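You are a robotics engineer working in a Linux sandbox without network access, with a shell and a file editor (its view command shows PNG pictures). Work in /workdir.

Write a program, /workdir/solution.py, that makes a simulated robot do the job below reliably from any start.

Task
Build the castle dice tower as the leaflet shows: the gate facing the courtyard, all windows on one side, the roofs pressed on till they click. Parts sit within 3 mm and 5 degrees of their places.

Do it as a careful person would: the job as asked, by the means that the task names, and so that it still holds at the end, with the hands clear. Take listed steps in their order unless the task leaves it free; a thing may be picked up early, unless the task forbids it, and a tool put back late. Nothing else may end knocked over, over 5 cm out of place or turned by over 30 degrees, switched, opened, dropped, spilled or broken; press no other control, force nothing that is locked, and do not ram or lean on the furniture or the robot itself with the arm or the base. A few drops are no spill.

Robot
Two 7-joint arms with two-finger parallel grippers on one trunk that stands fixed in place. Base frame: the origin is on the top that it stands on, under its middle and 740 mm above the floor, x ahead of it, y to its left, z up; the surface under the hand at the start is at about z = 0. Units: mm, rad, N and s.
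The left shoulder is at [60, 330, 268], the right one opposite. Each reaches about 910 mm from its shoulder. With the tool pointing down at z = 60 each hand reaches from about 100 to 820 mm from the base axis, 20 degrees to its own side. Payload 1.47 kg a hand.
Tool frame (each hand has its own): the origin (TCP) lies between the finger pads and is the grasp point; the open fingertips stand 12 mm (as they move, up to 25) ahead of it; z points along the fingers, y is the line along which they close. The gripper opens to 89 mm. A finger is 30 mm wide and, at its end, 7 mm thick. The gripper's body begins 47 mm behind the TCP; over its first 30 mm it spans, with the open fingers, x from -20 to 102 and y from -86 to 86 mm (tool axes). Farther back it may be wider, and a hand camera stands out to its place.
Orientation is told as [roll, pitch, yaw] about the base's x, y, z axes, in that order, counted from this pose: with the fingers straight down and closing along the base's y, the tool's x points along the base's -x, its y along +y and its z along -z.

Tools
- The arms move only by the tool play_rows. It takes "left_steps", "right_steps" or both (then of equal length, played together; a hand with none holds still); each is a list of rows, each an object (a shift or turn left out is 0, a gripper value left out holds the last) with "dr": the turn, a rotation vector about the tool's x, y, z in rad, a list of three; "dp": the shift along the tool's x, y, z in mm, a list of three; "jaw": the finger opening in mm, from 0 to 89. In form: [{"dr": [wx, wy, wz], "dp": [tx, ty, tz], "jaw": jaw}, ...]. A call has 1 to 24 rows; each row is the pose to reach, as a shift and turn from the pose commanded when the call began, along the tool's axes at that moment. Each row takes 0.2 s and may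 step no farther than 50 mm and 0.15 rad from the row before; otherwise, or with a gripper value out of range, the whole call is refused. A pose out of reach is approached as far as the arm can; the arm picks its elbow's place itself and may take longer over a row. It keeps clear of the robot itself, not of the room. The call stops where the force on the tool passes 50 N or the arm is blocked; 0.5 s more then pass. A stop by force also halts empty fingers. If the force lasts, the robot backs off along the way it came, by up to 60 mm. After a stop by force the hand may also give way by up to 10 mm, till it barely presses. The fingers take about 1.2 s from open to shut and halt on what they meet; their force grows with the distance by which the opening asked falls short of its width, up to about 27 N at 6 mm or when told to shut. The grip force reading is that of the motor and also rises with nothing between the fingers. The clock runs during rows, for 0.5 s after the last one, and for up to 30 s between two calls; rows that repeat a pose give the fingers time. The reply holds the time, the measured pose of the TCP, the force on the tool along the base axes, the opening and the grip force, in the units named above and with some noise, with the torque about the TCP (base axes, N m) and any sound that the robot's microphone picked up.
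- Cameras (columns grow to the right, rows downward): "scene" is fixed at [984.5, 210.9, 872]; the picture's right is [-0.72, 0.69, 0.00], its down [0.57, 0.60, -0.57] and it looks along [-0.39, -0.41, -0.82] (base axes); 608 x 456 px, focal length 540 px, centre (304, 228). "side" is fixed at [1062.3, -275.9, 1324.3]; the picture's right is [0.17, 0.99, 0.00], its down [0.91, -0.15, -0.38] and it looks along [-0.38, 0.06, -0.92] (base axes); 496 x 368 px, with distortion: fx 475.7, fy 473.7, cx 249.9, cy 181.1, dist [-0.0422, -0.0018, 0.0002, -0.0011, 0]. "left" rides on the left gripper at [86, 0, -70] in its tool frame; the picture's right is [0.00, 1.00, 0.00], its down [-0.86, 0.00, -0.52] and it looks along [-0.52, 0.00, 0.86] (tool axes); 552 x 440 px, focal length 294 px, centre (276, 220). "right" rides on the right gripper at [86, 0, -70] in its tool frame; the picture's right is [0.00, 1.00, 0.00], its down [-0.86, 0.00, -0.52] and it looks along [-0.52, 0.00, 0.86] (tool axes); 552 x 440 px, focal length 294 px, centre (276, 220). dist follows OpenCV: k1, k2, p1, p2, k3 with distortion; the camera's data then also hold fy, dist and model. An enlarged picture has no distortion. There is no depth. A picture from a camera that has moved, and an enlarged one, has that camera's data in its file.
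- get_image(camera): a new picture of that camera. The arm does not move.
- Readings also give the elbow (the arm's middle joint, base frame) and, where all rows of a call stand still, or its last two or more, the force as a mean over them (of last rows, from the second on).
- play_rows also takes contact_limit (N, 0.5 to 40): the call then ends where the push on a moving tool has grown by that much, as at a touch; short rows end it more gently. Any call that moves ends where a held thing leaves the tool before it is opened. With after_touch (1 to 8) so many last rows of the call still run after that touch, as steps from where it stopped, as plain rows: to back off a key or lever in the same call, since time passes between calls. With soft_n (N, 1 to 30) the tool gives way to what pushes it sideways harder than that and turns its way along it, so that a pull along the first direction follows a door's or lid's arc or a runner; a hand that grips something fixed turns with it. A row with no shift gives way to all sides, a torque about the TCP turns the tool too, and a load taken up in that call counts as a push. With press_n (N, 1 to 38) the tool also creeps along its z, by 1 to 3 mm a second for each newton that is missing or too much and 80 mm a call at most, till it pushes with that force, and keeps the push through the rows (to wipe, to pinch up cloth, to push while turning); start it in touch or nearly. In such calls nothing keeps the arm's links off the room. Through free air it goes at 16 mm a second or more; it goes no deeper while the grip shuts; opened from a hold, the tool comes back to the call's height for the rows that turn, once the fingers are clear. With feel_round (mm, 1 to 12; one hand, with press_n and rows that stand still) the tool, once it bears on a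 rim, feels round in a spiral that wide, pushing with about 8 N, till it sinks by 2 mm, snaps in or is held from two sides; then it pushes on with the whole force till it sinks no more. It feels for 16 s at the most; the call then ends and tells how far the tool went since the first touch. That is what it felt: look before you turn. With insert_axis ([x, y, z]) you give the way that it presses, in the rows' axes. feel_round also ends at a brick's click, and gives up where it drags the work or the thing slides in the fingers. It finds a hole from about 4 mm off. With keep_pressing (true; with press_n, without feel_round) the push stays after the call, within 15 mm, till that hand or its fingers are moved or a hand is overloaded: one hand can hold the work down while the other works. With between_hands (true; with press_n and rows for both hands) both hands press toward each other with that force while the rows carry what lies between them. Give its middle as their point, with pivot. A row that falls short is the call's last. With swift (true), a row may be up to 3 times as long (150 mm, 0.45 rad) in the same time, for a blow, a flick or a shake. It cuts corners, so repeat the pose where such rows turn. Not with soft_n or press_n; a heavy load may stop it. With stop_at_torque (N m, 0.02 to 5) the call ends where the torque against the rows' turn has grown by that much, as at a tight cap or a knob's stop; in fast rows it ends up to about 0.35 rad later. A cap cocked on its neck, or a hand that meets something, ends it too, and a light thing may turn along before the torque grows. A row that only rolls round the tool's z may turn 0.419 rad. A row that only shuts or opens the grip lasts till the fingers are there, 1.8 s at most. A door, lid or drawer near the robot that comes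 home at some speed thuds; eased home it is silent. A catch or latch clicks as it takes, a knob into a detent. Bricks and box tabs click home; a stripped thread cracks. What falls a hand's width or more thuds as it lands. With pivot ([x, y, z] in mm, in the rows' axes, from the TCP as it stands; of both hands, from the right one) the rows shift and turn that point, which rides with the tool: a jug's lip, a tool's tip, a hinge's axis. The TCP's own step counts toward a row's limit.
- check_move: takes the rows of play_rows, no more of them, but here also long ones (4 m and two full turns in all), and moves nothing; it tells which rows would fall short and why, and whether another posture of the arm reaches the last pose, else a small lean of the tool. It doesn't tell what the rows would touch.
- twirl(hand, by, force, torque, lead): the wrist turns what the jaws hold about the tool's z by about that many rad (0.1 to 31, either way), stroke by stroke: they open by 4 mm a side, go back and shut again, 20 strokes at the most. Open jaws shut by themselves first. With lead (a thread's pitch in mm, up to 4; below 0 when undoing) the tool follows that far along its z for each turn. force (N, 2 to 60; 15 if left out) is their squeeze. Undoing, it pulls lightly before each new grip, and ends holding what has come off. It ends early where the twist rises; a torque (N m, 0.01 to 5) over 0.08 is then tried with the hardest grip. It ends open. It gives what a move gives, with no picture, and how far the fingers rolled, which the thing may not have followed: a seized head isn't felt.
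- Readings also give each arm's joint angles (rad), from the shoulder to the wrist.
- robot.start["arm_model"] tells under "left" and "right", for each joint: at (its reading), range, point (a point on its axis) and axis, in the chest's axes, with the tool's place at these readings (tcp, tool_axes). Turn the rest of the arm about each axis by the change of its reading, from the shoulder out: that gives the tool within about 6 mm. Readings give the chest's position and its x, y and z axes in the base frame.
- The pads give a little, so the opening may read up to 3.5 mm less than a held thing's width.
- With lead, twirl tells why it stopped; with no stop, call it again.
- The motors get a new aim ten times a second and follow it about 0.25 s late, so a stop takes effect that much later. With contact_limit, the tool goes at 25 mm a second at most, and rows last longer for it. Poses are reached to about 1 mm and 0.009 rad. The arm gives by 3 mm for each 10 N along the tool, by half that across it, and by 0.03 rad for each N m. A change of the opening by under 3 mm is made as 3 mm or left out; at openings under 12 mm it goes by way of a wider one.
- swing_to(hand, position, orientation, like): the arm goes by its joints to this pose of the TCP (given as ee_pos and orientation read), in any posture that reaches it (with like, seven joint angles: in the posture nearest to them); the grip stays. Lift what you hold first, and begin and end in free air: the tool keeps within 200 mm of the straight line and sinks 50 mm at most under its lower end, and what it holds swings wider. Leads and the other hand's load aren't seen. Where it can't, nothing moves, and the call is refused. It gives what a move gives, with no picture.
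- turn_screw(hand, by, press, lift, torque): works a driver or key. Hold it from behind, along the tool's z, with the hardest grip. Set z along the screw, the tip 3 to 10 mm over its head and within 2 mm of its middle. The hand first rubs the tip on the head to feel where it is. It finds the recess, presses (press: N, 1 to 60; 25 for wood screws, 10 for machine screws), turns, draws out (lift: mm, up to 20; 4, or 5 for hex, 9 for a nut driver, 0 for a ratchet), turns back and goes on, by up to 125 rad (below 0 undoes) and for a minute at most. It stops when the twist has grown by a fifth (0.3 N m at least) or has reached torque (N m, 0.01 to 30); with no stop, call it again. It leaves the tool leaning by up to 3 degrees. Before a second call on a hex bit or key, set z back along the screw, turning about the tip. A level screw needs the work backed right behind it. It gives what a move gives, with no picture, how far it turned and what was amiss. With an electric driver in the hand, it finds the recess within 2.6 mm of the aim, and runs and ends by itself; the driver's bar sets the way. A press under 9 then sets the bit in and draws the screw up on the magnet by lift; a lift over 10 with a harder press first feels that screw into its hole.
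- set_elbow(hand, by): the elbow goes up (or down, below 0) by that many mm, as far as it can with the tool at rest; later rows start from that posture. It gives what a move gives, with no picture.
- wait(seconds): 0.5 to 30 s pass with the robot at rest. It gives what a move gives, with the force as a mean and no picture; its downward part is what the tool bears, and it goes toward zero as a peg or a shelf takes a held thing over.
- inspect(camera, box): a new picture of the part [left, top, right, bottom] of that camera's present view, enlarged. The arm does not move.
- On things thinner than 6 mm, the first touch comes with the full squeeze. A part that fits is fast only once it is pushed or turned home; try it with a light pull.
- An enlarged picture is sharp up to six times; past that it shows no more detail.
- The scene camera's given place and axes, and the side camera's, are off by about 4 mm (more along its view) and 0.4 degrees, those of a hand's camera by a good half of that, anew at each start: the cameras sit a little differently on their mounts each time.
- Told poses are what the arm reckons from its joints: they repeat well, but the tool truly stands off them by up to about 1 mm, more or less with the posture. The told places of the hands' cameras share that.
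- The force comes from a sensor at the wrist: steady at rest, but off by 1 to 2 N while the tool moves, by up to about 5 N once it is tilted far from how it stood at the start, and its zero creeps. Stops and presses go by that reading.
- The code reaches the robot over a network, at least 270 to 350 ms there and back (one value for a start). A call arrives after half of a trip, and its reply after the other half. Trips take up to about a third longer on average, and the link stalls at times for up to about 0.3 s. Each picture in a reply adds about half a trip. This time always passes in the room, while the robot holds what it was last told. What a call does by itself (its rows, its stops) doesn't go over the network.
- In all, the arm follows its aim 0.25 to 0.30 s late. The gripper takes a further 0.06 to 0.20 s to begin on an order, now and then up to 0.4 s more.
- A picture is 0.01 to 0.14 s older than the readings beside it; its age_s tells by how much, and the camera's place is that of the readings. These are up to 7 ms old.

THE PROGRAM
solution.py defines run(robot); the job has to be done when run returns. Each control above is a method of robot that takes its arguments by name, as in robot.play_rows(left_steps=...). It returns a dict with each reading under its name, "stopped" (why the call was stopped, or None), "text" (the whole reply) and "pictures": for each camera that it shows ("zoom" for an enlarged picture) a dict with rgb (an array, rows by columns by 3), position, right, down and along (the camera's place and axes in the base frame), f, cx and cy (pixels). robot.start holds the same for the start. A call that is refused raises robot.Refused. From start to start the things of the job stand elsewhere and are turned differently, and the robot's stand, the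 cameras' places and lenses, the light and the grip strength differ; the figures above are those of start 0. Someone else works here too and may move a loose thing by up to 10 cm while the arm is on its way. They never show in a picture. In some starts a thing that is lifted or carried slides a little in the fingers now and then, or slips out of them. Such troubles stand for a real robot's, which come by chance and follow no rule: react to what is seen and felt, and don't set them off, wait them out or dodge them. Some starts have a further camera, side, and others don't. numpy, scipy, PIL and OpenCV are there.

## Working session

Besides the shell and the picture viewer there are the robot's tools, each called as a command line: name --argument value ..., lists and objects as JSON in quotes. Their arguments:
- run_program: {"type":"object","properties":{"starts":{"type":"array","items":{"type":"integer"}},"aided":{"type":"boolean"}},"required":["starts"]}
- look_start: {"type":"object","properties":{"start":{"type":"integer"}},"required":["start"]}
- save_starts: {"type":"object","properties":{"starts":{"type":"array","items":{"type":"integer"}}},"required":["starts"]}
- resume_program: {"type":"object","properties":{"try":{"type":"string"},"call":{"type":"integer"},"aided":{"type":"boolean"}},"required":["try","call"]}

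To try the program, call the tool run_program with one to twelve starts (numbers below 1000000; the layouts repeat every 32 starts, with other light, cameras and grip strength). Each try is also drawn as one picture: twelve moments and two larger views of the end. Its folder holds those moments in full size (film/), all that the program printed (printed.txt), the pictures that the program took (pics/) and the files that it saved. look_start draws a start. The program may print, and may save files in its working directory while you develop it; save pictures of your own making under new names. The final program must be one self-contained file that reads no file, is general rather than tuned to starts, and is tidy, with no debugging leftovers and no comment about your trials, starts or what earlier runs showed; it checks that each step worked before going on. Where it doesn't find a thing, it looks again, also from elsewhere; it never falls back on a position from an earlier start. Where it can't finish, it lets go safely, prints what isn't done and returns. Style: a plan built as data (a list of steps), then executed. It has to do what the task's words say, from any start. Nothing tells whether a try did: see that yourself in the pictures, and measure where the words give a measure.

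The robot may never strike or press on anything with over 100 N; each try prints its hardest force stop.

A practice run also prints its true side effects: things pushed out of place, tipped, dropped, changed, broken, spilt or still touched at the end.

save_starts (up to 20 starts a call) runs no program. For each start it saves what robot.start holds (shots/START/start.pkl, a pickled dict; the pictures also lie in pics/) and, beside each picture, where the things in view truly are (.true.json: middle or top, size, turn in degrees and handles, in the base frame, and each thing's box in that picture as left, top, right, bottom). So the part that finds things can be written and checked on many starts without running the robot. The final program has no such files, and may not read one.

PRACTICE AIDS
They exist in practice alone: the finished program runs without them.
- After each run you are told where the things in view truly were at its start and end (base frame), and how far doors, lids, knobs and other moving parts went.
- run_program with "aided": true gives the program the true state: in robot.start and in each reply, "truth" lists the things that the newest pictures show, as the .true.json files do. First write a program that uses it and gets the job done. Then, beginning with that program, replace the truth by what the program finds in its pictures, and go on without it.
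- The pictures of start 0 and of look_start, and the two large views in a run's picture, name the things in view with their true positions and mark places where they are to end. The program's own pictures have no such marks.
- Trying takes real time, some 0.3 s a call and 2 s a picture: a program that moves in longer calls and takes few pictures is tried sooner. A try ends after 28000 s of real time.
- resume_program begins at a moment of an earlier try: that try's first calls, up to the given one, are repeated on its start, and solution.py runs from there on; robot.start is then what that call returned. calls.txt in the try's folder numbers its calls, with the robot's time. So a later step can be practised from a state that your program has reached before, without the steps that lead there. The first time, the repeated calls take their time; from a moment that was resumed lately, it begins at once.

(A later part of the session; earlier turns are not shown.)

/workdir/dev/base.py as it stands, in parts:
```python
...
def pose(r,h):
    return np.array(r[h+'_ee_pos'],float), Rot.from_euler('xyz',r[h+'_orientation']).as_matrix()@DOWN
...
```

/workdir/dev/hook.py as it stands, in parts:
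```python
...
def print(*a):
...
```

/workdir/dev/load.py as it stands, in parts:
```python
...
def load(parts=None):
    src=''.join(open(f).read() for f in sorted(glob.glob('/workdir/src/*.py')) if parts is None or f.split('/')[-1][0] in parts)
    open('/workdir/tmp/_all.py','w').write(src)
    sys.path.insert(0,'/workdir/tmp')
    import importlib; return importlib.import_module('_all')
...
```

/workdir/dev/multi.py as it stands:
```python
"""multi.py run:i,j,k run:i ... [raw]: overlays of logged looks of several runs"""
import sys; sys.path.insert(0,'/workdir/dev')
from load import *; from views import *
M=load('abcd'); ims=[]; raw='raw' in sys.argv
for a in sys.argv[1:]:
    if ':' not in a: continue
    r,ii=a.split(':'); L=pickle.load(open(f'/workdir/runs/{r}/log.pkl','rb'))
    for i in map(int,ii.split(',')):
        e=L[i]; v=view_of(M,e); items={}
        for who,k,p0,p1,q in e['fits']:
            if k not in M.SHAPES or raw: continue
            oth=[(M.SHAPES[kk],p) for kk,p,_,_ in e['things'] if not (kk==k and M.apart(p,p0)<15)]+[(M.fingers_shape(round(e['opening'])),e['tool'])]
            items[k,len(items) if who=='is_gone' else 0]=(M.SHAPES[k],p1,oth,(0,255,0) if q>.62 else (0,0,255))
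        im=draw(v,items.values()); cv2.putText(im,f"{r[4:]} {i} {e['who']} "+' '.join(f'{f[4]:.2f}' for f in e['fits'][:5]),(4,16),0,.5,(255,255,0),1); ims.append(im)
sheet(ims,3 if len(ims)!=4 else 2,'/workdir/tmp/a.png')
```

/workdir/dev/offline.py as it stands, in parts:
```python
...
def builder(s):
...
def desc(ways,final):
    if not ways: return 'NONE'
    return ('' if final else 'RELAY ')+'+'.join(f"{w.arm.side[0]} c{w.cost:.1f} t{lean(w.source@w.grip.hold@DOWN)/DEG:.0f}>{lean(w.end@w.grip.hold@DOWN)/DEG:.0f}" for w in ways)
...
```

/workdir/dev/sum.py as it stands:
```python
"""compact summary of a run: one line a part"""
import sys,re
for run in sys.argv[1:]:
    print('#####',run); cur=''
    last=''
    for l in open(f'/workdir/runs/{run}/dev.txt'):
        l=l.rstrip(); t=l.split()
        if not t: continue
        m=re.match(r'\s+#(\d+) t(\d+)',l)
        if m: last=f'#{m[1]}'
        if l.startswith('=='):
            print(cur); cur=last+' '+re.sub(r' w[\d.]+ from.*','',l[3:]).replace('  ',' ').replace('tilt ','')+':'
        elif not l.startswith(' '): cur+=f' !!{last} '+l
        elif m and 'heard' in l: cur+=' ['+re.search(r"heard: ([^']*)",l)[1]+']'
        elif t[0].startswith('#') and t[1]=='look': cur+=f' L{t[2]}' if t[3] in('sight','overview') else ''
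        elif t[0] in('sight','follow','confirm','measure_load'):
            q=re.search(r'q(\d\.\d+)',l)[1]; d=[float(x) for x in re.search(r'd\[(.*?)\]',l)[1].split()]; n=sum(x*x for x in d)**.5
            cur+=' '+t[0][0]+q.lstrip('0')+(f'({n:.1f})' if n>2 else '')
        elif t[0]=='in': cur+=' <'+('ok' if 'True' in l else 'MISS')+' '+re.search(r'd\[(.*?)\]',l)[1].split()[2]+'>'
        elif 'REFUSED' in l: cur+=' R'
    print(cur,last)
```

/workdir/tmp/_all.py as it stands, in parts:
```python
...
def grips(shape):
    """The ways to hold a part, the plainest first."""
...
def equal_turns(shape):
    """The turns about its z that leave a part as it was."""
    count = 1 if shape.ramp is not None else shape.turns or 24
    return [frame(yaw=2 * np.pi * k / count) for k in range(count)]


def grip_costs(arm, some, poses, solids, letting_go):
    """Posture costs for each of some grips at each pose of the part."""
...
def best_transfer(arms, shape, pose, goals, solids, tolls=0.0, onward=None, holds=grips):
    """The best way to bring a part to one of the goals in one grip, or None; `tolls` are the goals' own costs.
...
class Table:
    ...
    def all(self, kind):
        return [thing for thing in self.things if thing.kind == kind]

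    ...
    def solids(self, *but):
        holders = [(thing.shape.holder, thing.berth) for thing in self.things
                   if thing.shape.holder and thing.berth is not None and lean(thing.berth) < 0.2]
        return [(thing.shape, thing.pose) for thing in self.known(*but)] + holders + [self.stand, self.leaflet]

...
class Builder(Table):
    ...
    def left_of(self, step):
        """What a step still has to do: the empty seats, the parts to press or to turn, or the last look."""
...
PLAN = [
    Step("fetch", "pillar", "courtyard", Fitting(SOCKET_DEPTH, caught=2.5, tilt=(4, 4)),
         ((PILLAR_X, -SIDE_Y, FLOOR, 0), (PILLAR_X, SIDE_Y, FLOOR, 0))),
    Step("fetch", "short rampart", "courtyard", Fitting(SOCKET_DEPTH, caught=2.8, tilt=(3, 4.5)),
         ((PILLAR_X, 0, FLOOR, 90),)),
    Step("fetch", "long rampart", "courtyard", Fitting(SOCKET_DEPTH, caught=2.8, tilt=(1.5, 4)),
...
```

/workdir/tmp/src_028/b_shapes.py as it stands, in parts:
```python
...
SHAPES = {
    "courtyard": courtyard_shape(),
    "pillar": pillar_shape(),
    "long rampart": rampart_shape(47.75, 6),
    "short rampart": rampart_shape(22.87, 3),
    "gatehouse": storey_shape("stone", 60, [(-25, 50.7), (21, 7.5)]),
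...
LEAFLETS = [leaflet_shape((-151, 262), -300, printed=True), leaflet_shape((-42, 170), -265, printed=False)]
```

run_program --starts '[5,8,14,17,21,25,31,44]'

```text
start 5: the program ran to its end; ended at 750 s after 374 calls; force stops 0; side effects: none; picture: runs/029_start5/film.png
truly, at the start (base frame, mm): castle courtyard middle [538.0, -162.0, 7.0], turned -150.0 degrees; grey gatehouse middle [493.0, -444.0, 34.0], turned 93.0 degrees; beige storey middle [619.0, -557.0, 28.0], turned 93.0 degrees; purple storey middle [613.0, -437.0, 28.0], turned 93.0 degrees; battlement crown middle [499.0, -563.0, 24.0], turned 93.0 degrees; long rampart middle [650.0, 50.0, 21.0], turned 90.0 degrees; long rampart middle [595.0, 50.0, 21.0], turned 90.0 degrees; short rampart middle [650.0, 170.0, 21.0], turned 180.0 degrees; corner pillar middle [465.0, 0.0, 26.0], turned 90.0 degrees; red pennant middle [465.0, 125.0, 30.0], turned 90.0 degrees; corner pillar middle [465.0, 55.0, 26.0], turned 90.0 degrees; yellow pennant middle [465.0, 190.0, 30.0], turned 90.0 degrees; blue turret roof middle [533.0, 5.0, 17.0], turned 90.0 degrees; blue turret roof middle [541.0, 87.0, 11.0], turned -95.0 degrees; blue turret roof middle [579.0, 146.0, 11.0], turned 48.0 degrees; blue turret roof middle [533.0, 170.0, 17.0], turned 90.0 degrees
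truly, at the end (base frame, mm): castle courtyard middle [539.0, -162.0, 7.0], turned -150.0 degrees; grey gatehouse middle [594.0, -129.0, 38.0], turned -150.0 degrees; beige storey middle [595.0, -129.0, 86.0], turned -150.0 degrees; purple storey middle [595.0, -129.0, 128.0], turned -150.0 degrees; battlement crown middle [595.0, -129.0, 166.0], turned 121.0 degrees; long rampart middle [650.0, 50.0, 21.0], turned 90.0 degrees; long rampart middle [595.0, 50.0, 21.0], turned 90.0 degrees; short rampart middle [650.0, 170.0, 21.0], turned 180.0 degrees; corner pillar middle [465.0, 0.0, 26.0], turned 90.0 degrees; red pennant middle [465.0, 126.0, 30.0], turned 90.0 degrees; corner pillar middle [465.0, 55.0, 26.0], turned 90.0 degrees; yellow pennant middle [465.0, 191.0, 30.0], turned 90.0 degrees; blue turret roof middle [587.0, -160.0, 193.0], turned 54.0 degrees; blue turret roof middle [625.0, -137.0, 193.0], turned 52.0 degrees; blue turret roof middle [565.0, -122.0, 193.0], turned -98.0 degrees; blue turret roof middle [603.0, -99.0, 193.0], turned -28.0 degrees
fetch: the gatehouse slipped out of the fingers
fetch: the beige storey slipped out of the fingers
fetch: the purple storey slipped out of the fingers
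fetch: the crown slipped out of the fingers
fetch: the roof slipped out of the fingers
fetch: the roof slipped out of the fingers
fetch: the roof slipped out of the fingers
The castle is built.
peak MB 598 cpu 148

start 8: the program ran to its end; ended at 988 s after 430 calls; force stops 0; side effects: none; picture: runs/029_start8/film.png
truly, at the start (base frame, mm): castle courtyard middle [573.0, -191.0, 7.0], turned -123.0 degrees; grey gatehouse middle [492.0, -432.0, 34.0], turned 92.0 degrees; beige storey middle [616.0, -547.0, 28.0], turned 92.0 degrees; purple storey middle [612.0, -427.0, 28.0], turned 92.0 degrees; battlement crown middle [496.0, -552.0, 24.0], turned 92.0 degrees; long rampart middle [650.0, 50.0, 21.0], turned 90.0 degrees; long rampart middle [595.0, 50.0, 21.0], turned 90.0 degrees; short rampart middle [650.0, 170.0, 21.0], turned 180.0 degrees; corner pillar middle [465.0, 0.0, 26.0], turned 90.0 degrees; red pennant middle [465.0, 125.0, 30.0], turned 90.0 degrees; corner pillar middle [465.0, 55.0, 26.0], turned 90.0 degrees; yellow pennant middle [465.0, 190.0, 30.0], turned 90.0 degrees; blue turret roof middle [533.0, 5.0, 17.0], turned 90.0 degrees; blue turret roof middle [543.0, 77.0, 11.0], turned 20.0 degrees; blue turret roof middle [533.0, 115.0, 17.0], turned 90.0 degrees; blue turret roof middle [533.0, 170.0, 17.0], turned 90.0 degrees
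truly, at the end (base frame, mm): castle courtyard middle [573.0, -191.0, 7.0], turned -123.0 degrees; grey gatehouse middle [608.0, -137.0, 38.0], turned -123.0 degrees; beige storey middle [609.0, -137.0, 86.0], turned -123.0 degrees; purple storey middle [609.0, -137.0, 128.0], turned -123.0 degrees; battlement crown middle [609.0, -137.0, 166.0], turned 147.0 degrees; long rampart middle [650.0, 50.0, 21.0], turned 90.0 degrees; long rampart middle [595.0, 50.0, 21.0], turned 90.0 degrees; short rampart middle [650.0, 170.0, 21.0], turned 180.0 degrees; corner pillar middle [465.0, 0.0, 26.0], turned 90.0 degrees; red pennant middle [465.0, 126.0, 30.0], turned 90.0 degrees; corner pillar middle [465.0, 55.0, 26.0], turned 90.0 degrees; yellow pennant middle [465.0, 191.0, 30.0], turned 90.0 degrees; blue turret roof middle [639.0, -130.0, 193.0], turned 118.0 degrees; blue turret roof middle [602.0, -106.0, 193.0], turned -114.0 degrees; blue turret roof middle [615.0, -167.0, 193.0], turned 68.0 degrees; blue turret roof middle [579.0, -143.0, 193.0], turned 23.0 degrees
fetch: the gatehouse slipped out of the fingers
fetch: the beige storey slipped out of the fingers
fetch: the purple storey slipped out of the fingers
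fetch: the crown slipped out of the fingers
fetch: the roof slipped out of the fingers
fetch: no grip suited the roof where it lay
fetch: the roof slipped out of the fingers
fetch: the roof slipped out of the fingers
The castle is built.
peak MB 711 cpu 260

start 14: the program ran to its end; ended at 1197 s after 410 calls; force stops 0; side effects: none; picture: runs/029_start14/film.png
truly, at the start (base frame, mm): castle courtyard middle [444.0, -89.0, 7.0], turned 51.0 degrees; grey gatehouse middle [565.0, -225.0, 34.0], turned 135.0 degrees; beige storey middle [735.0, -224.0, 28.0], turned 135.0 degrees; purple storey middle [650.0, -139.0, 28.0], turned 135.0 degrees; battlement crown middle [651.0, -309.0, 24.0], turned 135.0 degrees; long rampart middle [354.0, 212.0, 21.0], turned 135.0 degrees; long rampart middle [315.0, 173.0, 21.0], turned 135.0 degrees; short rampart middle [269.0, 297.0, 21.0], turned -135.0 degrees; corner pillar middle [258.0, 46.0, 26.0], turned 135.0 degrees; red pennant middle [169.0, 135.0, 30.0], turned 135.0 degrees; corner pillar middle [219.0, 85.0, 26.0], turned 135.0 degrees; yellow pennant middle [123.0, 181.0, 30.0], turned 135.0 degrees; blue turret roof middle [303.0, 98.0, 17.0], turned 135.0 degrees; blue turret roof middle [285.0, 156.0, 11.0], turned -45.0 degrees; blue turret roof middle [221.0, 145.0, 11.0], turned -153.0 degrees; blue turret roof middle [186.0, 214.0, 17.0], turned 135.0 degrees
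truly, at the end (base frame, mm): castle courtyard middle [444.0, -89.0, 7.0], turned 51.0 degrees; grey gatehouse middle [403.0, -139.0, 38.0], turned 51.0 degrees; beige storey middle [404.0, -139.0, 86.0], turned 52.0 degrees; purple storey middle [404.0, -139.0, 128.0], turned 52.0 degrees; battlement crown middle [404.0, -139.0, 166.0], turned -38.0 degrees; long rampart middle [354.0, 212.0, 21.0], turned 135.0 degrees; long rampart middle [315.0, 173.0, 21.0], turned 135.0 degrees; short rampart middle [269.0, 297.0, 21.0], turned -135.0 degrees; corner pillar middle [258.0, 46.0, 26.0], turned 135.0 degrees; red pennant middle [169.0, 135.0, 30.0], turned 135.0 degrees; corner pillar middle [219.0, 85.0, 26.0], turned 135.0 degrees; yellow pennant middle [123.0, 181.0, 30.0], turned 135.0 degrees; blue turret roof middle [303.0, 98.0, 17.0], turned 135.0 degrees; blue turret roof middle [401.0, -108.0, 195.0], turned 62.0 degrees; blue turret roof middle [435.0, -135.0, 195.0], turned 111.0 degrees; blue turret roof middle [171.0, 216.0, 17.0], turned 143.0 degrees
fetch: the gatehouse slipped out of the fingers
fetch: the beige storey slipped out of the fingers
fetch: the purple storey slipped out of the fingers
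fetch: the crown slipped out of the fingers
fetch: the roof slipped out of the fingers
fetch: the roof slipped out of the fingers
fetch: no grip suited the roof where it lay
fetch: no grip suited the roof where it lay
fetch: no grip suited the roof where it lay
fetch: no grip suited the roof where it lay
fetch: no grip suited the roof where it lay
fetch: no grip suited the roof where it lay
fetch: no grip suited the roof where it lay
fetch: no grip suited the roof where it lay
fetch: no grip suited the roof where it lay
fetch: no grip suited the roof where it lay
Not done: fetch roof, press roof
peak MB 757 cpu 1377

start 17: the program ran to its end; ended at 767 s after 354 calls; force stops 0; side effects: none; picture: runs/029_start17/film.png
truly, at the start (base frame, mm): castle courtyard middle [569.0, -191.0, 7.0], turned -22.0 degrees; grey gatehouse middle [499.0, -437.0, 34.0], turned 85.0 degrees; beige storey middle [608.0, -567.0, 28.0], turned 85.0 degrees; purple storey middle [619.0, -448.0, 28.0], turned 85.0 degrees; battlement crown middle [488.0, -557.0, 24.0], turned 85.0 degrees; long rampart middle [650.0, 50.0, 21.0], turned 90.0 degrees; long rampart middle [595.0, 50.0, 21.0], turned 90.0 degrees; short rampart middle [650.0, 170.0, 21.0], turned 180.0 degrees; corner pillar middle [465.0, 0.0, 26.0], turned 90.0 degrees; red pennant middle [465.0, 125.0, 30.0], turned 90.0 degrees; corner pillar middle [465.0, 55.0, 26.0], turned 90.0 degrees; yellow pennant middle [465.0, 190.0, 30.0], turned 90.0 degrees; blue turret roof middle [533.0, 5.0, 17.0], turned 90.0 degrees; blue turret roof middle [533.0, 60.0, 17.0], turned 90.0 degrees; blue turret roof middle [579.0, 134.0, 11.0], turned -39.0 degrees; blue turret roof middle [533.0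, 170.0, 17.0], turned 90.0 degrees
truly, at the end (base frame, mm): castle courtyard middle [569.0, -190.0, 7.0], turned -22.0 degrees; grey gatehouse middle [510.0, -167.0, 38.0], turned -22.0 degrees; beige storey middle [510.0, -167.0, 86.0], turned -22.0 degrees; purple storey middle [510.0, -167.0, 128.0], turned -22.0 degrees; battlement crown middle [510.0, -166.0, 166.0], turned 68.0 degrees; long rampart middle [650.0, 50.0, 21.0], turned 90.0 degrees; long rampart middle [595.0, 50.0, 21.0], turned 90.0 degrees; short rampart middle [650.0, 170.0, 21.0], turned 180.0 degrees; corner pillar middle [465.0, 0.0, 26.0], turned 90.0 degrees; red pennant middle [465.0, 125.0, 30.0], turned 90.0 degrees; corner pillar middle [465.0, 55.0, 26.0], turned 90.0 degrees; yellow pennant middle [465.0, 190.0, 30.0], turned 90.0 degrees; blue turret roof middle [539.0, -154.0, 193.0], turned -7.0 degrees; blue turret roof middle [522.0, -195.0, 193.0], turned 84.0 degrees; blue turret roof middle [498.0, -138.0, 193.0], turned 75.0 degrees; blue turret roof middle [481.0, -179.0, 193.0], turned -7.0 degrees
fetch: the gatehouse slipped out of the fingers
fetch: the beige storey slipped out of the fingers
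fetch: the purple storey slipped out of the fingers
fetch: the crown slipped out of the fingers
fetch: the roof slipped out of the fingers
fetch: the roof slipped out of the fingers
fetch: the roof slipped out of the fingers
The castle is built.
peak MB 718 cpu 181

start 21: the program ran to its end; ended at 883 s after 412 calls; force stops 0; side effects: none; picture: runs/029_start21/film.png
truly, at the start (base frame, mm): castle courtyard middle [556.0, -209.0, 7.0], turned 34.0 degrees; grey gatehouse middle [484.0, -413.0, 34.0], turned 90.0 degrees; beige storey middle [604.0, -533.0, 28.0], turned 90.0 degrees; purple storey middle [604.0, -413.0, 28.0], turned 90.0 degrees; battlement crown middle [484.0, -533.0, 24.0], turned 90.0 degrees; long rampart middle [657.0, 49.0, 21.0], turned 87.0 degrees; long rampart middle [603.0, 52.0, 21.0], turned 87.0 degrees; short rampart middle [663.0, 169.0, 21.0], turned 177.0 degrees; corner pillar middle [470.0, 8.0, 26.0], turned 87.0 degrees; red pennant middle [476.0, 133.0, 30.0], turned 87.0 degrees; corner pillar middle [473.0, 63.0, 26.0], turned 87.0 degrees; yellow pennant middle [479.0, 198.0, 30.0], turned 87.0 degrees; blue turret roof middle [539.0, 10.0, 17.0], turned 87.0 degrees; blue turret roof middle [581.0, 56.0, 11.0], turned -10.0 degrees; blue turret roof middle [570.0, 125.0, 11.0], turned -149.0 degrees; blue turret roof middle [546.0, 175.0, 17.0], turned 87.0 degrees
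truly, at the end (base frame, mm): castle courtyard middle [557.0, -209.0, 7.0], turned 34.0 degrees; grey gatehouse middle [504.0, -245.0, 38.0], turned 34.0 degrees; beige storey middle [504.0, -245.0, 86.0], turned 34.0 degrees; purple storey middle [504.0, -245.0, 128.0], turned 34.0 degrees; battlement crown middle [504.0, -245.0, 166.0], turned -146.0 degrees; long rampart middle [657.0, 49.0, 21.0], turned 87.0 degrees; long rampart middle [603.0, 52.0, 21.0], turned 87.0 degrees; short rampart middle [663.0, 169.0, 21.0], turned 177.0 degrees; corner pillar middle [470.0, 8.0, 26.0], turned 87.0 degrees; red pennant middle [476.0, 134.0, 30.0], turned 87.0 degrees; corner pillar middle [473.0, 63.0, 26.0], turned 87.0 degrees; yellow pennant middle [479.0, 198.0, 30.0], turned 87.0 degrees; blue turret roof middle [535.0, -251.0, 193.0], turned -161.0 degrees; blue turret roof middle [474.0, -239.0, 193.0], turned -1.0 degrees; blue turret roof middle [510.0, -214.0, 193.0], turned 95.0 degrees; blue turret roof middle [498.0, -276.0, 193.0], turned -175.0 degrees
fetch: the gatehouse slipped out of the fingers
fetch: the beige storey slipped out of the fingers
fetch: the purple storey slipped out of the fingers
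fetch: the crown slipped out of the fingers
fetch: the roof slipped out of the fingers
fetch: the roof slipped out of the fingers
fetch: the roof slipped out of the fingers
The castle is built.
peak MB 700 cpu 202

start 25: the program ran to its end; ended at 1018 s after 281 calls; force stops 0; side effects: none; picture: runs/029_start25/film.png
truly, at the start (base frame, mm): castle courtyard middle [472.0, 5.0, 7.0], turned 5.0 degrees; grey gatehouse middle [586.0, -239.0, 34.0], turned 133.0 degrees; beige storey middle [755.0, -244.0, 28.0], turned 133.0 degrees; purple storey middle [672.0, -157.0, 28.0], turned 134.0 degrees; battlement crown middle [668.0, -327.0, 24.0], turned 134.0 degrees; long rampart middle [357.0, 215.0, 21.0], turned 133.0 degrees; long rampart middle [316.0, 178.0, 21.0], turned 133.0 degrees; short rampart middle [276.0, 304.0, 21.0], turned -137.0 degrees; corner pillar middle [254.0, 53.0, 26.0], turned 133.0 degrees; red pennant middle [169.0, 146.0, 30.0], turned 132.0 degrees; corner pillar middle [217.0, 94.0, 26.0], turned 133.0 degrees; yellow pennant middle [125.0, 194.0, 30.0], turned 132.0 degrees; blue turret roof middle [301.0, 103.0, 17.0], turned 133.0 degrees; blue turret roof middle [225.0, 170.0, 11.0], turned 2.0 degrees; blue turret roof middle [265.0, 225.0, 11.0], turned -36.0 degrees; blue turret roof middle [189.0, 224.0, 17.0], turned 132.0 degrees
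truly, at the end (base frame, mm): castle courtyard middle [472.0, 5.0, 7.0], turned 5.0 degrees; grey gatehouse middle [408.0, 0.0, 38.0], turned 5.0 degrees; beige storey middle [408.0, 0.0, 86.0], turned 5.0 degrees; purple storey middle [652.0, -135.0, 37.0], turned 134.0 degrees; battlement crown middle [668.0, -327.0, 24.0], turned 134.0 degrees; long rampart middle [357.0, 215.0, 21.0], turned 133.0 degrees; long rampart middle [316.0, 178.0, 21.0], turned 133.0 degrees; short rampart middle [276.0, 304.0, 21.0], turned -137.0 degrees; corner pillar middle [254.0, 53.0, 26.0], turned 133.0 degrees; red pennant middle [169.0, 146.0, 30.0], turned 132.0 degrees; corner pillar middle [217.0, 94.0, 26.0], turned 133.0 degrees; yellow pennant middle [125.0, 194.0, 30.0], turned 132.0 degrees; blue turret roof middle [301.0, 103.0, 17.0], turned 133.0 degrees; blue turret roof middle [225.0, 170.0, 11.0], turned 2.0 degrees; blue turret roof middle [265.0, 225.0, 11.0], turned -36.0 degrees; blue turret roof middle [189.0, 224.0, 17.0], turned 132.0 degrees
fetch: the gatehouse slipped out of the fingers
fetch: the beige storey slipped out of the fingers
fetch: the purple storey slipped out of the fingers
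fetch: the purple storey is not where it was
fetch: the purple storey is not where it was
fetch: the purple storey is not where it was
fetch: the purple storey is not where it was
fetch: the purple storey is not where it was
fetch: the purple storey is not where it was
fetch: the purple storey is not where it was
fetch: the purple storey is not where it was
fetch: the purple storey is not where it was
fetch: the purple storey is not where it was
fetch: the purple storey is not where it was
Not done: fetch purple storey, fetch crown, fetch roof, press roof
peak MB 476 cpu 905

start 31: the program ran to its end; ended at 892 s after 408 calls; force stops 0; side effects: none; picture: runs/029_start31/film.png
truly, at the start (base frame, mm): castle courtyard middle [568.0, -194.0, 7.0], turned 102.0 degrees; grey gatehouse middle [497.0, -447.0, 34.0], turned 85.0 degrees; beige storey middle [606.0, -578.0, 28.0], turned 85.0 degrees; purple storey middle [617.0, -458.0, 28.0], turned 85.0 degrees; battlement crown middle [486.0, -566.0, 24.0], turned 85.0 degrees; long rampart middle [658.0, 64.0, 21.0], turned 93.0 degrees; long rampart middle [603.0, 61.0, 21.0], turned 93.0 degrees; short rampart middle [651.0, 184.0, 21.0], turned -177.0 degrees; corner pillar middle [476.0, 4.0, 26.0], turned 93.0 degrees; red pennant middle [469.0, 129.0, 30.0], turned 93.0 degrees; corner pillar middle [473.0, 59.0, 26.0], turned 93.0 degrees; yellow pennant middle [465.0, 194.0, 30.0], turned 93.0 degrees; blue turret roof middle [543.0, 12.0, 17.0], turned 93.0 degrees; blue turret roof middle [602.0, 129.0, 11.0], turned -93.0 degrees; blue turret roof middle [540.0, 147.0, 11.0], turned 31.0 degrees; blue turret roof middle [534.0, 177.0, 17.0], turned 93.0 degrees
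truly, at the end (base frame, mm): castle courtyard middle [569.0, -194.0, 7.0], turned 102.0 degrees; grey gatehouse middle [582.0, -257.0, 38.0], turned 102.0 degrees; beige storey middle [582.0, -257.0, 86.0], turned 102.0 degrees; purple storey middle [583.0, -257.0, 128.0], turned 102.0 degrees; battlement crown middle [582.0, -257.0, 166.0], turned -78.0 degrees; long rampart middle [658.0, 64.0, 21.0], turned 93.0 degrees; long rampart middle [603.0, 61.0, 21.0], turned 93.0 degrees; short rampart middle [651.0, 184.0, 21.0], turned -177.0 degrees; corner pillar middle [476.0, 4.0, 26.0], turned 93.0 degrees; red pennant middle [469.0, 129.0, 30.0], turned 93.0 degrees; corner pillar middle [473.0, 59.0, 26.0], turned 93.0 degrees; yellow pennant middle [465.0, 194.0, 30.0], turned 93.0 degrees; blue turret roof middle [600.0, -231.0, 193.0], turned 118.0 degrees; blue turret roof middle [565.0, -283.0, 193.0], turned -118.0 degrees; blue turret roof middle [608.0, -274.0, 193.0], turned 54.0 degrees; blue turret roof middle [556.0, -240.0, 193.0], turned -18.0 degrees
fetch: the gatehouse slipped out of the fingers
fetch: the beige storey slipped out of the fingers
fetch: the purple storey slipped out of the fingers
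fetch: the crown slipped out of the fingers
fetch: the roof slipped out of the fingers
fetch: the roof slipped out of the fingers
fetch: the roof slipped out of the fingers
The castle is built.
peak MB 625 cpu 238

start 44: the program ran to its end; ended at 770 s after 379 calls; force stops 0; side effects: none; picture: runs/029_start44/film.png
truly, at the start (base frame, mm): castle courtyard middle [523.0, -178.0, 7.0], turned 33.0 degrees; grey gatehouse middle [492.0, -432.0, 34.0], turned 90.0 degrees; beige storey middle [613.0, -551.0, 28.0], turned 90.0 degrees; purple storey middle [612.0, -431.0, 28.0], turned 90.0 degrees; battlement crown middle [493.0, -552.0, 24.0], turned 90.0 degrees; long rampart middle [655.0, 52.0, 21.0], turned 89.0 degrees; long rampart middle [600.0, 52.0, 21.0], turned 89.0 degrees; short rampart middle [656.0, 172.0, 21.0], turned 179.0 degrees; corner pillar middle [469.0, 3.0, 26.0], turned 89.0 degrees; red pennant middle [471.0, 129.0, 30.0], turned 89.0 degrees; corner pillar middle [470.0, 58.0, 26.0], turned 89.0 degrees; yellow pennant middle [471.0, 194.0, 30.0], turned 89.0 degrees; blue turret roof middle [537.0, 8.0, 17.0], turned 89.0 degrees; blue turret roof middle [538.0, 63.0, 17.0], turned 89.0 degrees; blue turret roof middle [573.0, 113.0, 11.0], turned 21.0 degrees; blue turret roof middle [539.0, 173.0, 17.0], turned 89.0 degrees
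truly, at the end (base frame, mm): castle courtyard middle [523.0, -178.0, 7.0], turned 33.0 degrees; grey gatehouse middle [469.0, -212.0, 38.0], turned 33.0 degrees; beige storey middle [470.0, -212.0, 86.0], turned 33.0 degrees; purple storey middle [470.0, -212.0, 128.0], turned 33.0 degrees; battlement crown middle [470.0, -212.0, 166.0], turned 122.0 degrees; long rampart middle [655.0, 52.0, 21.0], turned 89.0 degrees; long rampart middle [600.0, 52.0, 21.0], turned 89.0 degrees; short rampart middle [656.0, 172.0, 21.0], turned 179.0 degrees; corner pillar middle [469.0, 3.0, 26.0], turned 89.0 degrees; red pennant middle [471.0, 129.0, 30.0], turned 89.0 degrees; corner pillar middle [470.0, 58.0, 26.0], turned 89.0 degrees; yellow pennant middle [471.0, 194.0, 30.0], turned 89.0 degrees; blue turret roof middle [463.0, -242.0, 193.0], turned -56.0 degrees; blue turret roof middle [500.0, -218.0, 193.0], turned 20.0 degrees; blue turret roof middle [476.0, -181.0, 193.0], turned 95.0 degrees; blue turret roof middle [439.0, -205.0, 193.0], turned 32.0 degrees
fetch: the gatehouse slipped out of the fingers
fetch: the beige storey slipped out of the fingers
fetch: the purple storey slipped out of the fingers
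fetch: the crown slipped out of the fingers
fetch: the roof slipped out of the fingers
fetch: the roof slipped out of the fingers
fetch: the roof slipped out of the fingers
The castle is built.
peak MB 420 cpu 122
```

```bash
cd /workdir; python dev/sum.py 029_start14 029_start25 029_start8 | cut -c1-200 | head -70; grep -c . runs/029_start14/dev.txt; grep "^==" runs/029_start14/dev.txt | tail -14 | cut -c1-170
```

```text
##### 029_start14
 L0 L2 L4
#14 gatehouse right c0.3 0>0: L14 s.98
#28 gatehouse right c0.0 0>0: L15 s1.00 !!#38 fetch: the gatehouse slipped out of the fingers L16
#40 gatehouse right c0.3 0>0: L17 s.86 m.84 f1.00 <ok -6.06> f.99 c.90
#63 beige storey right c1.0 8>8: L20 s.99 !!#73 fetch: the beige storey slipped out of the fingers f1.00 L22
#78 beige storey right c0.7 15>15: L24 s.88 m.75 f.96 <ok -6.01> f.90 c.99
#99 purple storey right c0.0 0>0: L27 s1.00 !!#109 fetch: the purple storey slipped out of the fingers f.98 L29
#114 purple storey right c0.3 0>0: L31 s.97 m.80 f.99 <ok -6.24> f.99 c.97
#135 crown right c0.1 0>0: L34 s.93 !!#145 fetch: the crown slipped out of the fingers f.98 L36
#150 crown right c0.1 0>0: L38 s.92 m.82 f1.00 <ok -6.52> f.93 c.89
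#172 roof right c4.5 27>90: L41 s.79 !!#184 fetch: the roof slipped out of the fingers f.99 L43
#190 roof left c4.9 27>90: L45 s.64(3.4) s.65 m.73 f.67(3.2) m.69 f.75 <ok -4.49> f.81 c.70
#216 roof RELAY right c4.1 5>4: L49 s.83(3.2) !!#230 fetch: the roof slipped out of the fingers f.99 L51
#237 roof RELAY left c4.1 14>4: L53 s.93 m.49
#255 roof left c4.0 34>82: L55 s.77(2.3) R m.70 f.77 m.61 f.82 <MISS 0.57> m.55 f.80 <MISS -0.1> m.61 f.80 <MISS -2.99> m.57 f.81 <MISS -6.97> m.43 f.81 <MISS -2.17> m.57 f.78 <ok -6.27> f.77 c.75
#309 roof NO WAY:
#309 PUSH [-0.05 15.  0. ] from [189.81 193.51 29.92] 0: !!#318 fetch: no grip suited the roof where it lay f.98 L65
#325 roof NO WAY:
#325 PUSH [-15.  -0.03  0. ] from [214.56 214.44 29.92] 0: !!#338 fetch: no grip suited the roof where it lay f.98 L69
#344 roof NO WAY: !!#344 fetch: no grip suited the roof where it lay f.93(2.9) L72
#351 roof NO WAY: !!#351 fetch: no grip suited the roof where it lay f.92 L76
#359 roof NO WAY: !!#359 fetch: no grip suited the roof where it lay f.92 L80
#367 roof NO WAY: !!#367 fetch: no grip suited the roof where it lay f.92 L83
#374 roof NO WAY: !!#374 fetch: no grip suited the roof where it lay f.92 L87
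#382 roof NO WAY: !!#382 fetch: no grip suited the roof where it lay f.92 L91
#390 roof NO WAY: !!#390 fetch: no grip suited the roof where it lay f.92 L94
#397 roof NO WAY: !!#397 fetch: no grip suited the roof where it lay f.91 L98 !!#409 Not done: fetch roof, press roof !!#409 peak MB 757 cpu 1377 #409
##### 029_start25
 L0 L2 L5
#16 gatehouse right c0.3 0>0: L14 s.95
#29 gatehouse right c0.1 0>0: L15 s1.00 !!#39 fetch: the gatehouse slipped out of the fingers L16
#41 gatehouse right c0.3 0>0: L17 s.89 m.38 f.95 <ok -5.27> f.99 c.96
#62 beige storey right c0.4 0>0: L20 s1.00 !!#72 fetch: the beige storey slipped out of the fingers f.98 L22
#77 beige storey right c0.5 0>0: L23 s.87 m.85 f.99 <ok -6.33> f.97 c.98
#98 purple storey right c0.1 0>0: L26 s.99 !!#108 fetch: the purple storey slipped out of the fingers f.98 L28 L32 L36 L37 L38 L42 L46
#143 purple storey RELAY right c4.1 15>75: L48 s.14(3.5) s.37(13.2) !!#148 fetch: the purple storey is not where it was f.98 L50
#155 purple storey RELAY right c5.1 15>75: L52 s.15 s.36(8.0) !!#160 fetch: the purple storey is not where it was f.98 L54
#167 purple storey RELAY right c3.2 37>52: L56 s.57(3.7) s.54(6.3) !!#172 fetch: the purple storey is not where it was f.98 L58
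#179 purple storey RELAY right c3.2 45>45: L60 s.28(8.5) s.59(8.0) !!#185 fetch: the purple storey is not where it was f.98 L62
#192 purple storey RELAY right c6.1 15>75: L64 s.15 s.26 !!#197 fetch: the purple storey is not where it was f.98 L66
#204 purple storey RELAY right c3.3 30>60: L68 s.28 s.53(6.1) !!#209 fetch: the purple storey is not where it was f.97 L70
#216 purple storey RELAY right c7.1 15>75: L72 s.16 !!#221 fetch: the purple storey is not where it was f.98 L74
#228 purple storey RELAY right c4.2 37>52: L76 s.58(3.6) s.58(5.2) !!#233 fetch: the purple storey is not where it was f.98 L78
#240 purple storey RELAY right c2.4 52>37: L80 s.38(4.1) s.58 !!#246 fetch: the purple storey is not where it was f.98 L82
#253 purple storey RELAY right c4.3 38>52: L84 s.20(2.8) s.39 !!#258 fetch: the purple storey is not where it was f.98 L86
#265 purple storey RELAY right c8.1 15>75: L88 s.16(2.1) s.29(11.0) !!#270 fetch: the purple storey is not where it was f.98 L90 !!#281 Not done: fetch purple storey, fetch crown, fetch roof, press ro
##### 029_start8
 L0 L2 L4
#15 gatehouse right c0.4 0>0: L16 s1.00 !!#38 fetch: the gatehouse slipped out of the fingers L17
#40 gatehouse right c0.9 7>8: L18 s.90 m.83 f.99 <ok -6.61> f.94 c.98
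#62 beige storey right c0.1 0>0: L21 s.99 !!#72 fetch: the beige storey slipped out of the fingers f.96 L23
#77 beige storey right c0.4 0>0: L24 s.91 m.57 f.98 <ok -6.26> f.99 c1.00
#100 purple storey right c0.1 0>0: L27 s1.00 !!#110 fetch: the purple storey slipped out of the fingers f.98 L29
#115 purple storey right c1.1 0>0: L30 s1.00 m.82 f.96 <ok -6.17> f.97 c.98
#136 crown right c0.0 0>0: L33 s.88 !!#146 fetch: the crown slipped out of the fingers f.99 L35
#151 crown right c0.0 0>0: L37 s.90 m.83 f.94 <ok -6.34> f.94 c.91
#173 roof left c4.5 27>90: L40 s.72(2.4) s.72 !!#185 fetch: the roof slipped out of the fingers f.99 L42
#193 roof NO WAY:
#193 PUSH [-4.87 14.19 0. ] from [501.27 62.53 29.92] 0: !!#205 fetch: no grip suited the roof where it lay f.99 L46
#213 roof left c5.0 12>105: L49 s.80 m.65 f.77(3.2) m.55 f.83 <ok -4.17> f.84 c.85
#237 roof right c1.4 0>0: L53 s.81 !!#251 fetch: the roof slipped out of the fingers f.99 L55
#259 roof left c3.9 34>83: L58 s.68 s.70 m.80 f.77 m.70 f.81 <ok -4.08> f.75 c.75
#284 roof right c0.7 0>0: L62 s.76(2.2) !!#298 fetch: the roof slipped out of the fingers f.98 L64
#307 roof RELAY left c4.1 4>4: L66 s.73 m.57
#325 roof right c4.5 34>83: L68 s.90(2.3) m.64 f.82(3.2) m.58 f.79 <ok -4.9> f.76 c.73
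#352 roof right c0.3 0>0: L72 s.73(2.7) m.63 f.75 m.58 f.72 <MISS -5.12> m.40 f.69 <MISS -5.36> m.42 f.67 <ok -4.4> f.81 c.74 [snap] [snap] [snap] [snap] f.98 !!#430 The castle is built. !!#430 peak M
861
== roof RELAY left c4.1 tilt 14>4 w21 from [222.84 156.89  15.4 ] h82.1 l116.8 to [439.98 105.79  12.92] h150.0 l116.8 (70s)
== roof  left c4.0 tilt 34>82 w21 from [439.98 105.79  12.92] h150.0 l116.8 to [ 435.36 -136.98  181.08] h-144.1 l0.0 (5s)
== roof NO WAY w0 from [184.74 213.95   2.99] h0.2 l0.0 (63s)
== PUSH [-0.05 15.    0.  ] from [189.81 193.51  29.92] tilt 0
== roof NO WAY w0 from [185.11 214.37   3.06] h0.1 l0.0 (65s)
== PUSH [-15.    -0.03   0.  ] from [214.56 214.44  29.92] tilt 0
== roof NO WAY w0 from [170.13 215.46   3.04] h0.3 l0.0 (80s)
== roof NO WAY w0 from [170.11 215.22   3.14] h-0.7 l0.0 (79s)
== roof NO WAY w0 from [170.04 215.2    3.06] h-2.0 l0.0 (77s)
== roof NO WAY w0 from [170.16 215.08   3.15] h0.1 l0.0 (75s)
== roof NO WAY w0 from [170.09 214.96   2.96] h-0.4 l0.0 (68s)
== roof NO WAY w0 from [170.4  215.31   3.15] h-0.9 l0.0 (69s)
== roof NO WAY w0 from [170.06 215.1    3.26] h-1.2 l0.1 (71s)
== roof NO WAY w0 from [169.78 215.35   3.08] h-0.8 l0.0 (76s)
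```

```bash
cd /workdir && python dev/multi.py 029_start25:28,46,47,48,55,56,59,60 029_start14:64,65,69,72 
```

```text
(no output)
```

View /workdir/tmp/a.png

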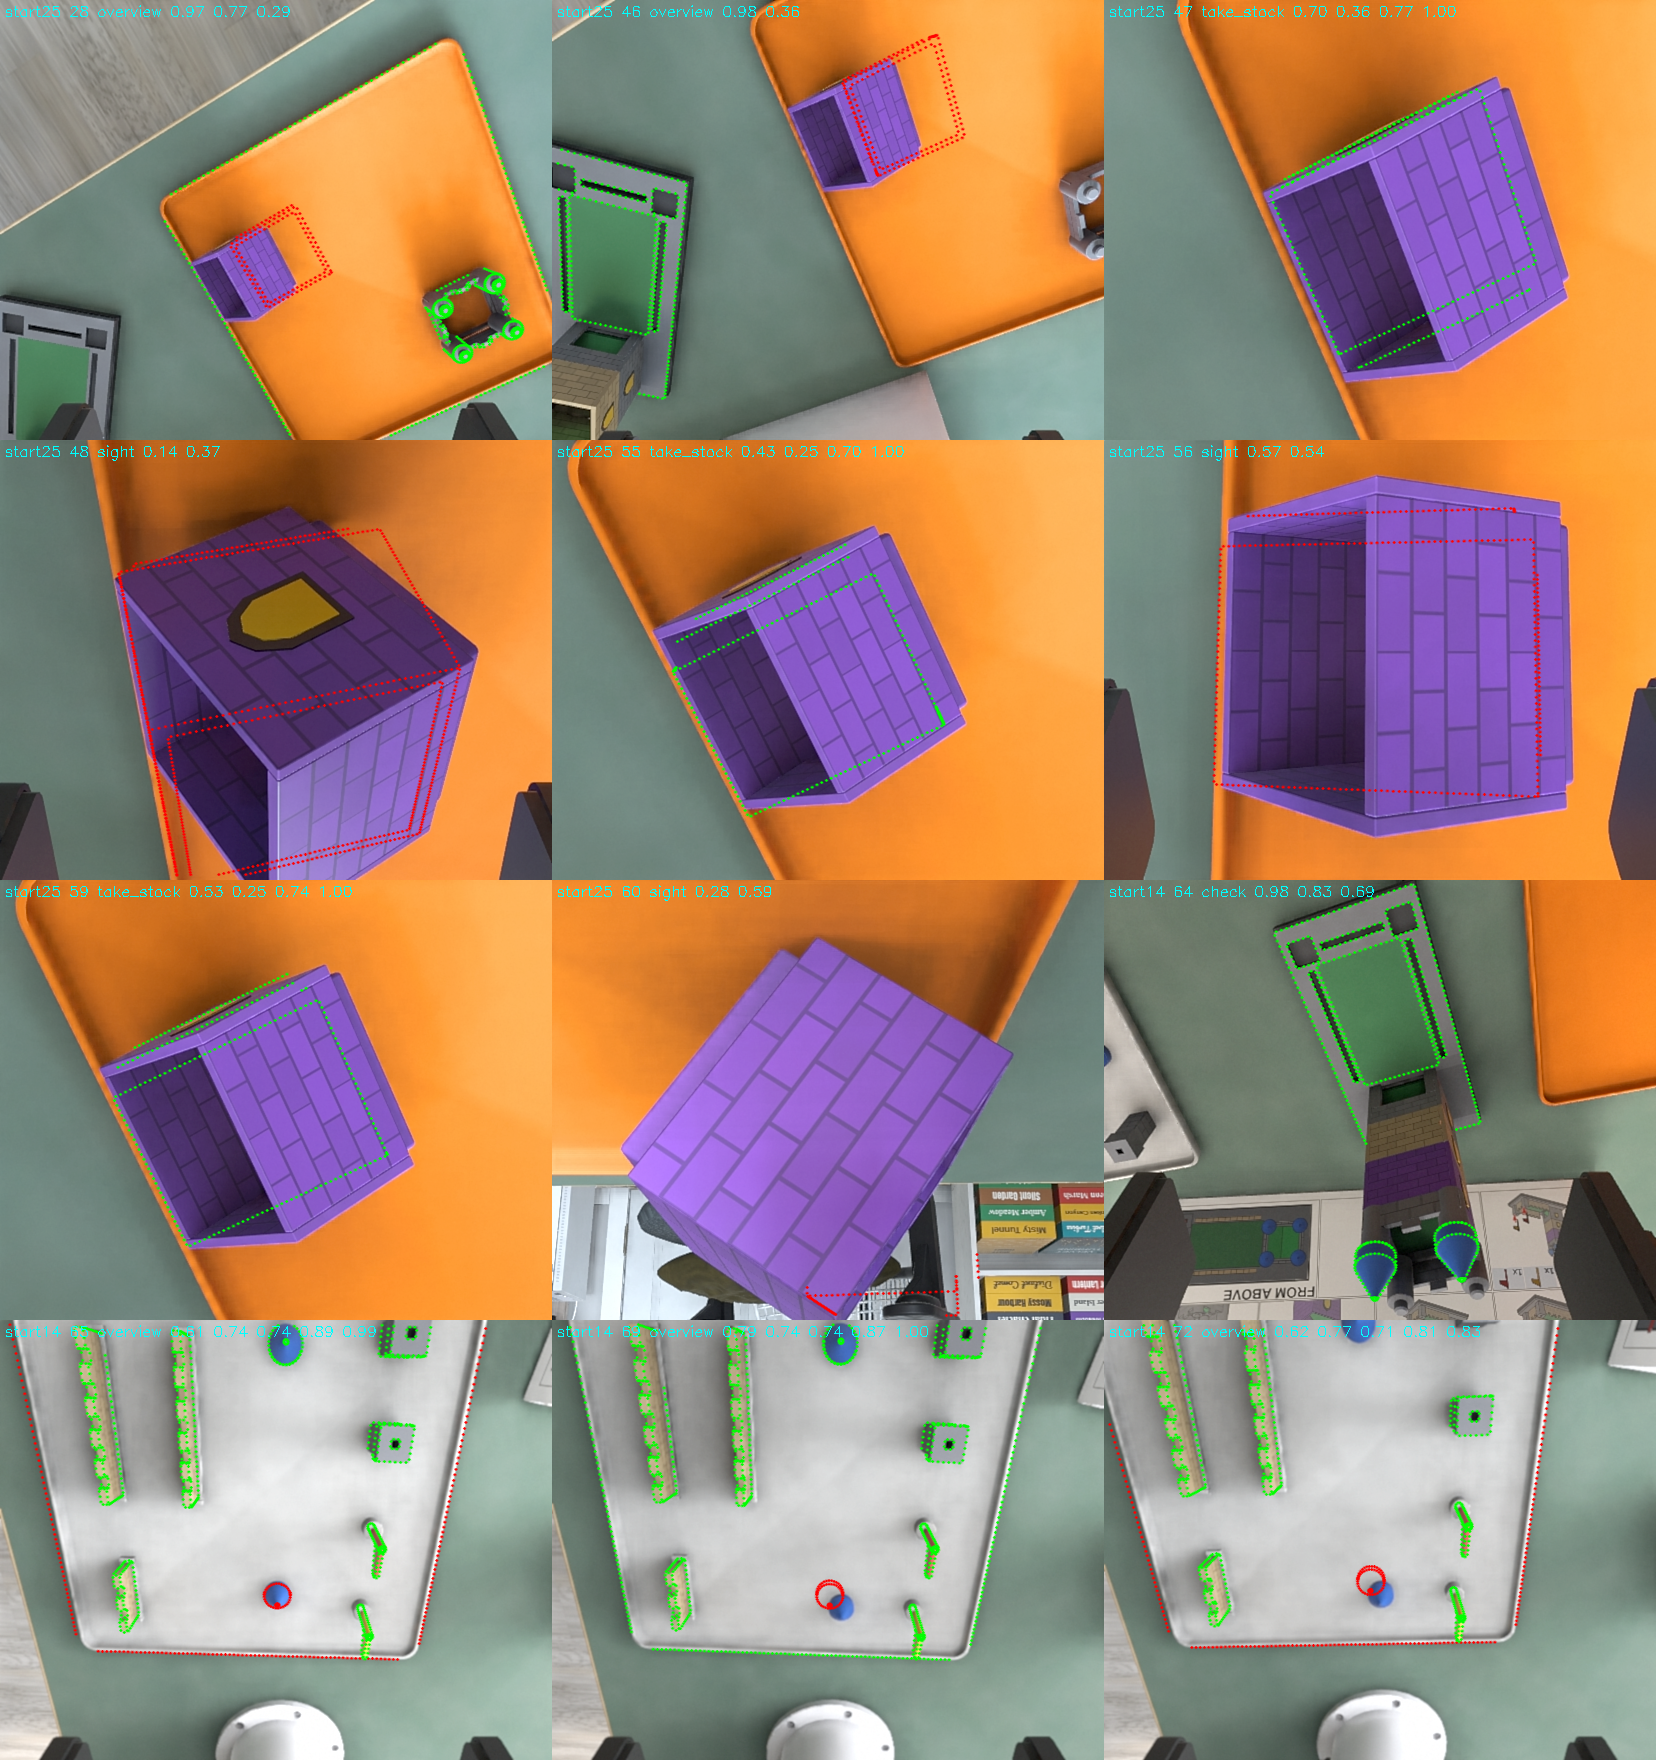

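```bash
cd /workdir && cat > tmp/r1.py <<'E'
import sys; sys.path.insert(0,'/workdir/dev')
from offline import *
run='029_start14'; snaps=pickle.load(open(f'/workdir/runs/{run}/snaps.pkl','rb')); snap=snaps[309]
b=builder(14)
for t,d in zip(b.things,snap['things']): vars(t).update(d)
b.leaflet=LEAFLETS[snap['leaflet'][0]],snap['leaflet'][1]
step=[s for s in PLAN if s.kind=='roof'][0]
goals=[b.courtyard.pose@seat@turn for seat in b.left_of(step) for turn in equal_turns(SHAPES['roof'])]
for drop in (0,1):
    if drop:
        for t in b.things:
            if 'rampart' in t.kind or t.kind=='pillar': t.known=False
    for t in b.all('roof'):
        if t.seat is None:
            t0=time.time(); w=best_transfer(b.arms,t.shape,t.pose,goals,b.solids(t)); print(drop,t.pose[:3,3],desc([w] if w else [],1),time.time()-t0)
            some=grips(t.shape)[:200]; src=t.pose@np.array(equal_turns(t.shape))
            for a in b.arms:
                tk=grip_costs(a,some,src,b.solids(t),False).min(1); pl=grip_costs(a,some,goals,b.solids(t),True).min(1)
                print('  ',a.side,'take',np.isfinite(tk).sum(),'place',np.isfinite(pl).sum(),'both',np.isfinite(tk+pl).sum(),[round(g.cost,1) for g,x in zip(some,tk) if np.isfinite(x)][:5],[round(g.cost,1) for g,x in zip(some,pl) if np.isfinite(x)][:5])
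print(len(grips(SHAPES['roof'])))
E
OMP_NUM_THREADS=1 python tmp/r1.py;  OMP_NUM_THREADS=1 python dev/offline.py 14 1; sed -n '/^def roof_shape/,/^def /p' src/b_shapes.py
```

```text
14 turn 30 r c0.8 t0>0 | yello r c2.2 t15>15 (1s) | turn -60 r c0.8 t0>0
1 roof r c1.5 t8>8 (2s) | turn 30 r c0.8 t0>0 | yello r c2.7 t23>23 (1s) | turn 90 r c0.8 t0>0
def roof_shape():
    shape = Shape("blue", turns=0, lying=[(116.8, 0)])
    profile = [(0, 9.92), (0.52, 10.42), (8.02, 10.42), (25.93, 1.21)]
    for low, high in zip(profile, profile[1:]):
        shape.cone(0, 0, *low, *high)
    for z, radius in profile + [(0, 4.66)]:
        shape.ring(0, 0, z, radius)
    shape.pinch((0, 0, 4.5), 0, 21, (2.5, 4), offsets=(0, -2, 2))
    return shape


def pennant_shape(colour):Traceback (most recent call last):
  File "/workdir/tmp/r1.py", line 3, in <module>
    run='029_start14'; snaps=pickle.load(open(f'/workdir/runs/{run}/snaps.pkl','rb')); snap=snaps[309]
                                                                                            ~~~~~^^^^^
KeyError: 309
/workdir/tmp/_all.py:1535: UserWarning: Gimbal lock detected. Setting third angle to zero since it is not possible to uniquely determine all angles.
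  arm.swing(joints)
```

```bash
cd /workdir && sed -i 's/snap=snaps\[309\]/snap=snaps[max(k for k in snaps if k<=309)]/' tmp/r1.py && OMP_NUM_THREADS=1 python tmp/r1.py
```

```text
0 [184.74 213.95   2.99] NONE 3.966365337371826
   left take 0 place 200 both 0 [] [np.float64(0.0), np.float64(0.0), np.float64(0.2), np.float64(0.2), np.float64(0.2)]
   right take 0 place 200 both 0 [] [np.float64(0.0), np.float64(0.0), np.float64(0.2), np.float64(0.2), np.float64(0.2)]
0 [439.98 105.79  12.92] r c4.2 t34>82 4.187433242797852
   left take 0 place 200 both 0 [] [np.float64(0.0), np.float64(0.0), np.float64(0.2), np.float64(0.2), np.float64(0.2)]
   right take 0 place 200 both 0 [] [np.float64(0.0), np.float64(0.0), np.float64(0.2), np.float64(0.2), np.float64(0.2)]
0 [301.77  97.54   3.67] r c0.5 t0>0 0.36275696754455566
   left take 18 place 200 both 18 [np.float64(0.0), np.float64(0.0), np.float64(0.2), np.float64(0.2), np.float64(0.2)] [np.float64(0.0), np.float64(0.0), np.float64(0.2), np.float64(0.2), np.float64(0.2)]
   right take 18 place 200 both 18 [np.float64(0.0), np.float64(0.0), np.float64(0.2), np.float64(0.2), np.float64(0.2)] [np.float64(0.0), np.float64(0.0), np.float64(0.2), np.float64(0.2), np.float64(0.2)]
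1 [184.74 213.95   2.99] NONE 3.5093741416931152
   left take 0 place 200 both 0 [] [np.float64(0.0), np.float64(0.0), np.float64(0.2), np.float64(0.2), np.float64(0.2)]
   right take 0 place 200 both 0 [] [np.float64(0.0), np.float64(0.0), np.float64(0.2), np.float64(0.2), np.float64(0.2)]
1 [439.98 105.79  12.92] r c4.2 t34>82 4.172121286392212
   left take 0 place 200 both 0 [] [np.float64(0.0), np.float64(0.0), np.float64(0.2), np.float64(0.2), np.float64(0.2)]
   right take 0 place 200 both 0 [] [np.float64(0.0), np.float64(0.0), np.float64(0.2), np.float64(0.2), np.float64(0.2)]
1 [301.77  97.54   3.67] r c0.5 t0>0 0.31324172019958496
   left take 18 place 200 both 18 [np.float64(0.0), np.float64(0.0), np.float64(0.2), np.float64(0.2), np.float64(0.2)] [np.float64(0.0), np.float64(0.0), np.float64(0.2), np.float64(0.2), np.float64(0.2)]
   right take 18 place 200 both 18 [np.float64(0.0), np.float64(0.0), np.float64(0.2), np.float64(0.2), np.float64(0.2)] [np.float64(0.0), np.float64(0.0), np.float64(0.2), np.float64(0.2), np.float64(0.2)]
792
```

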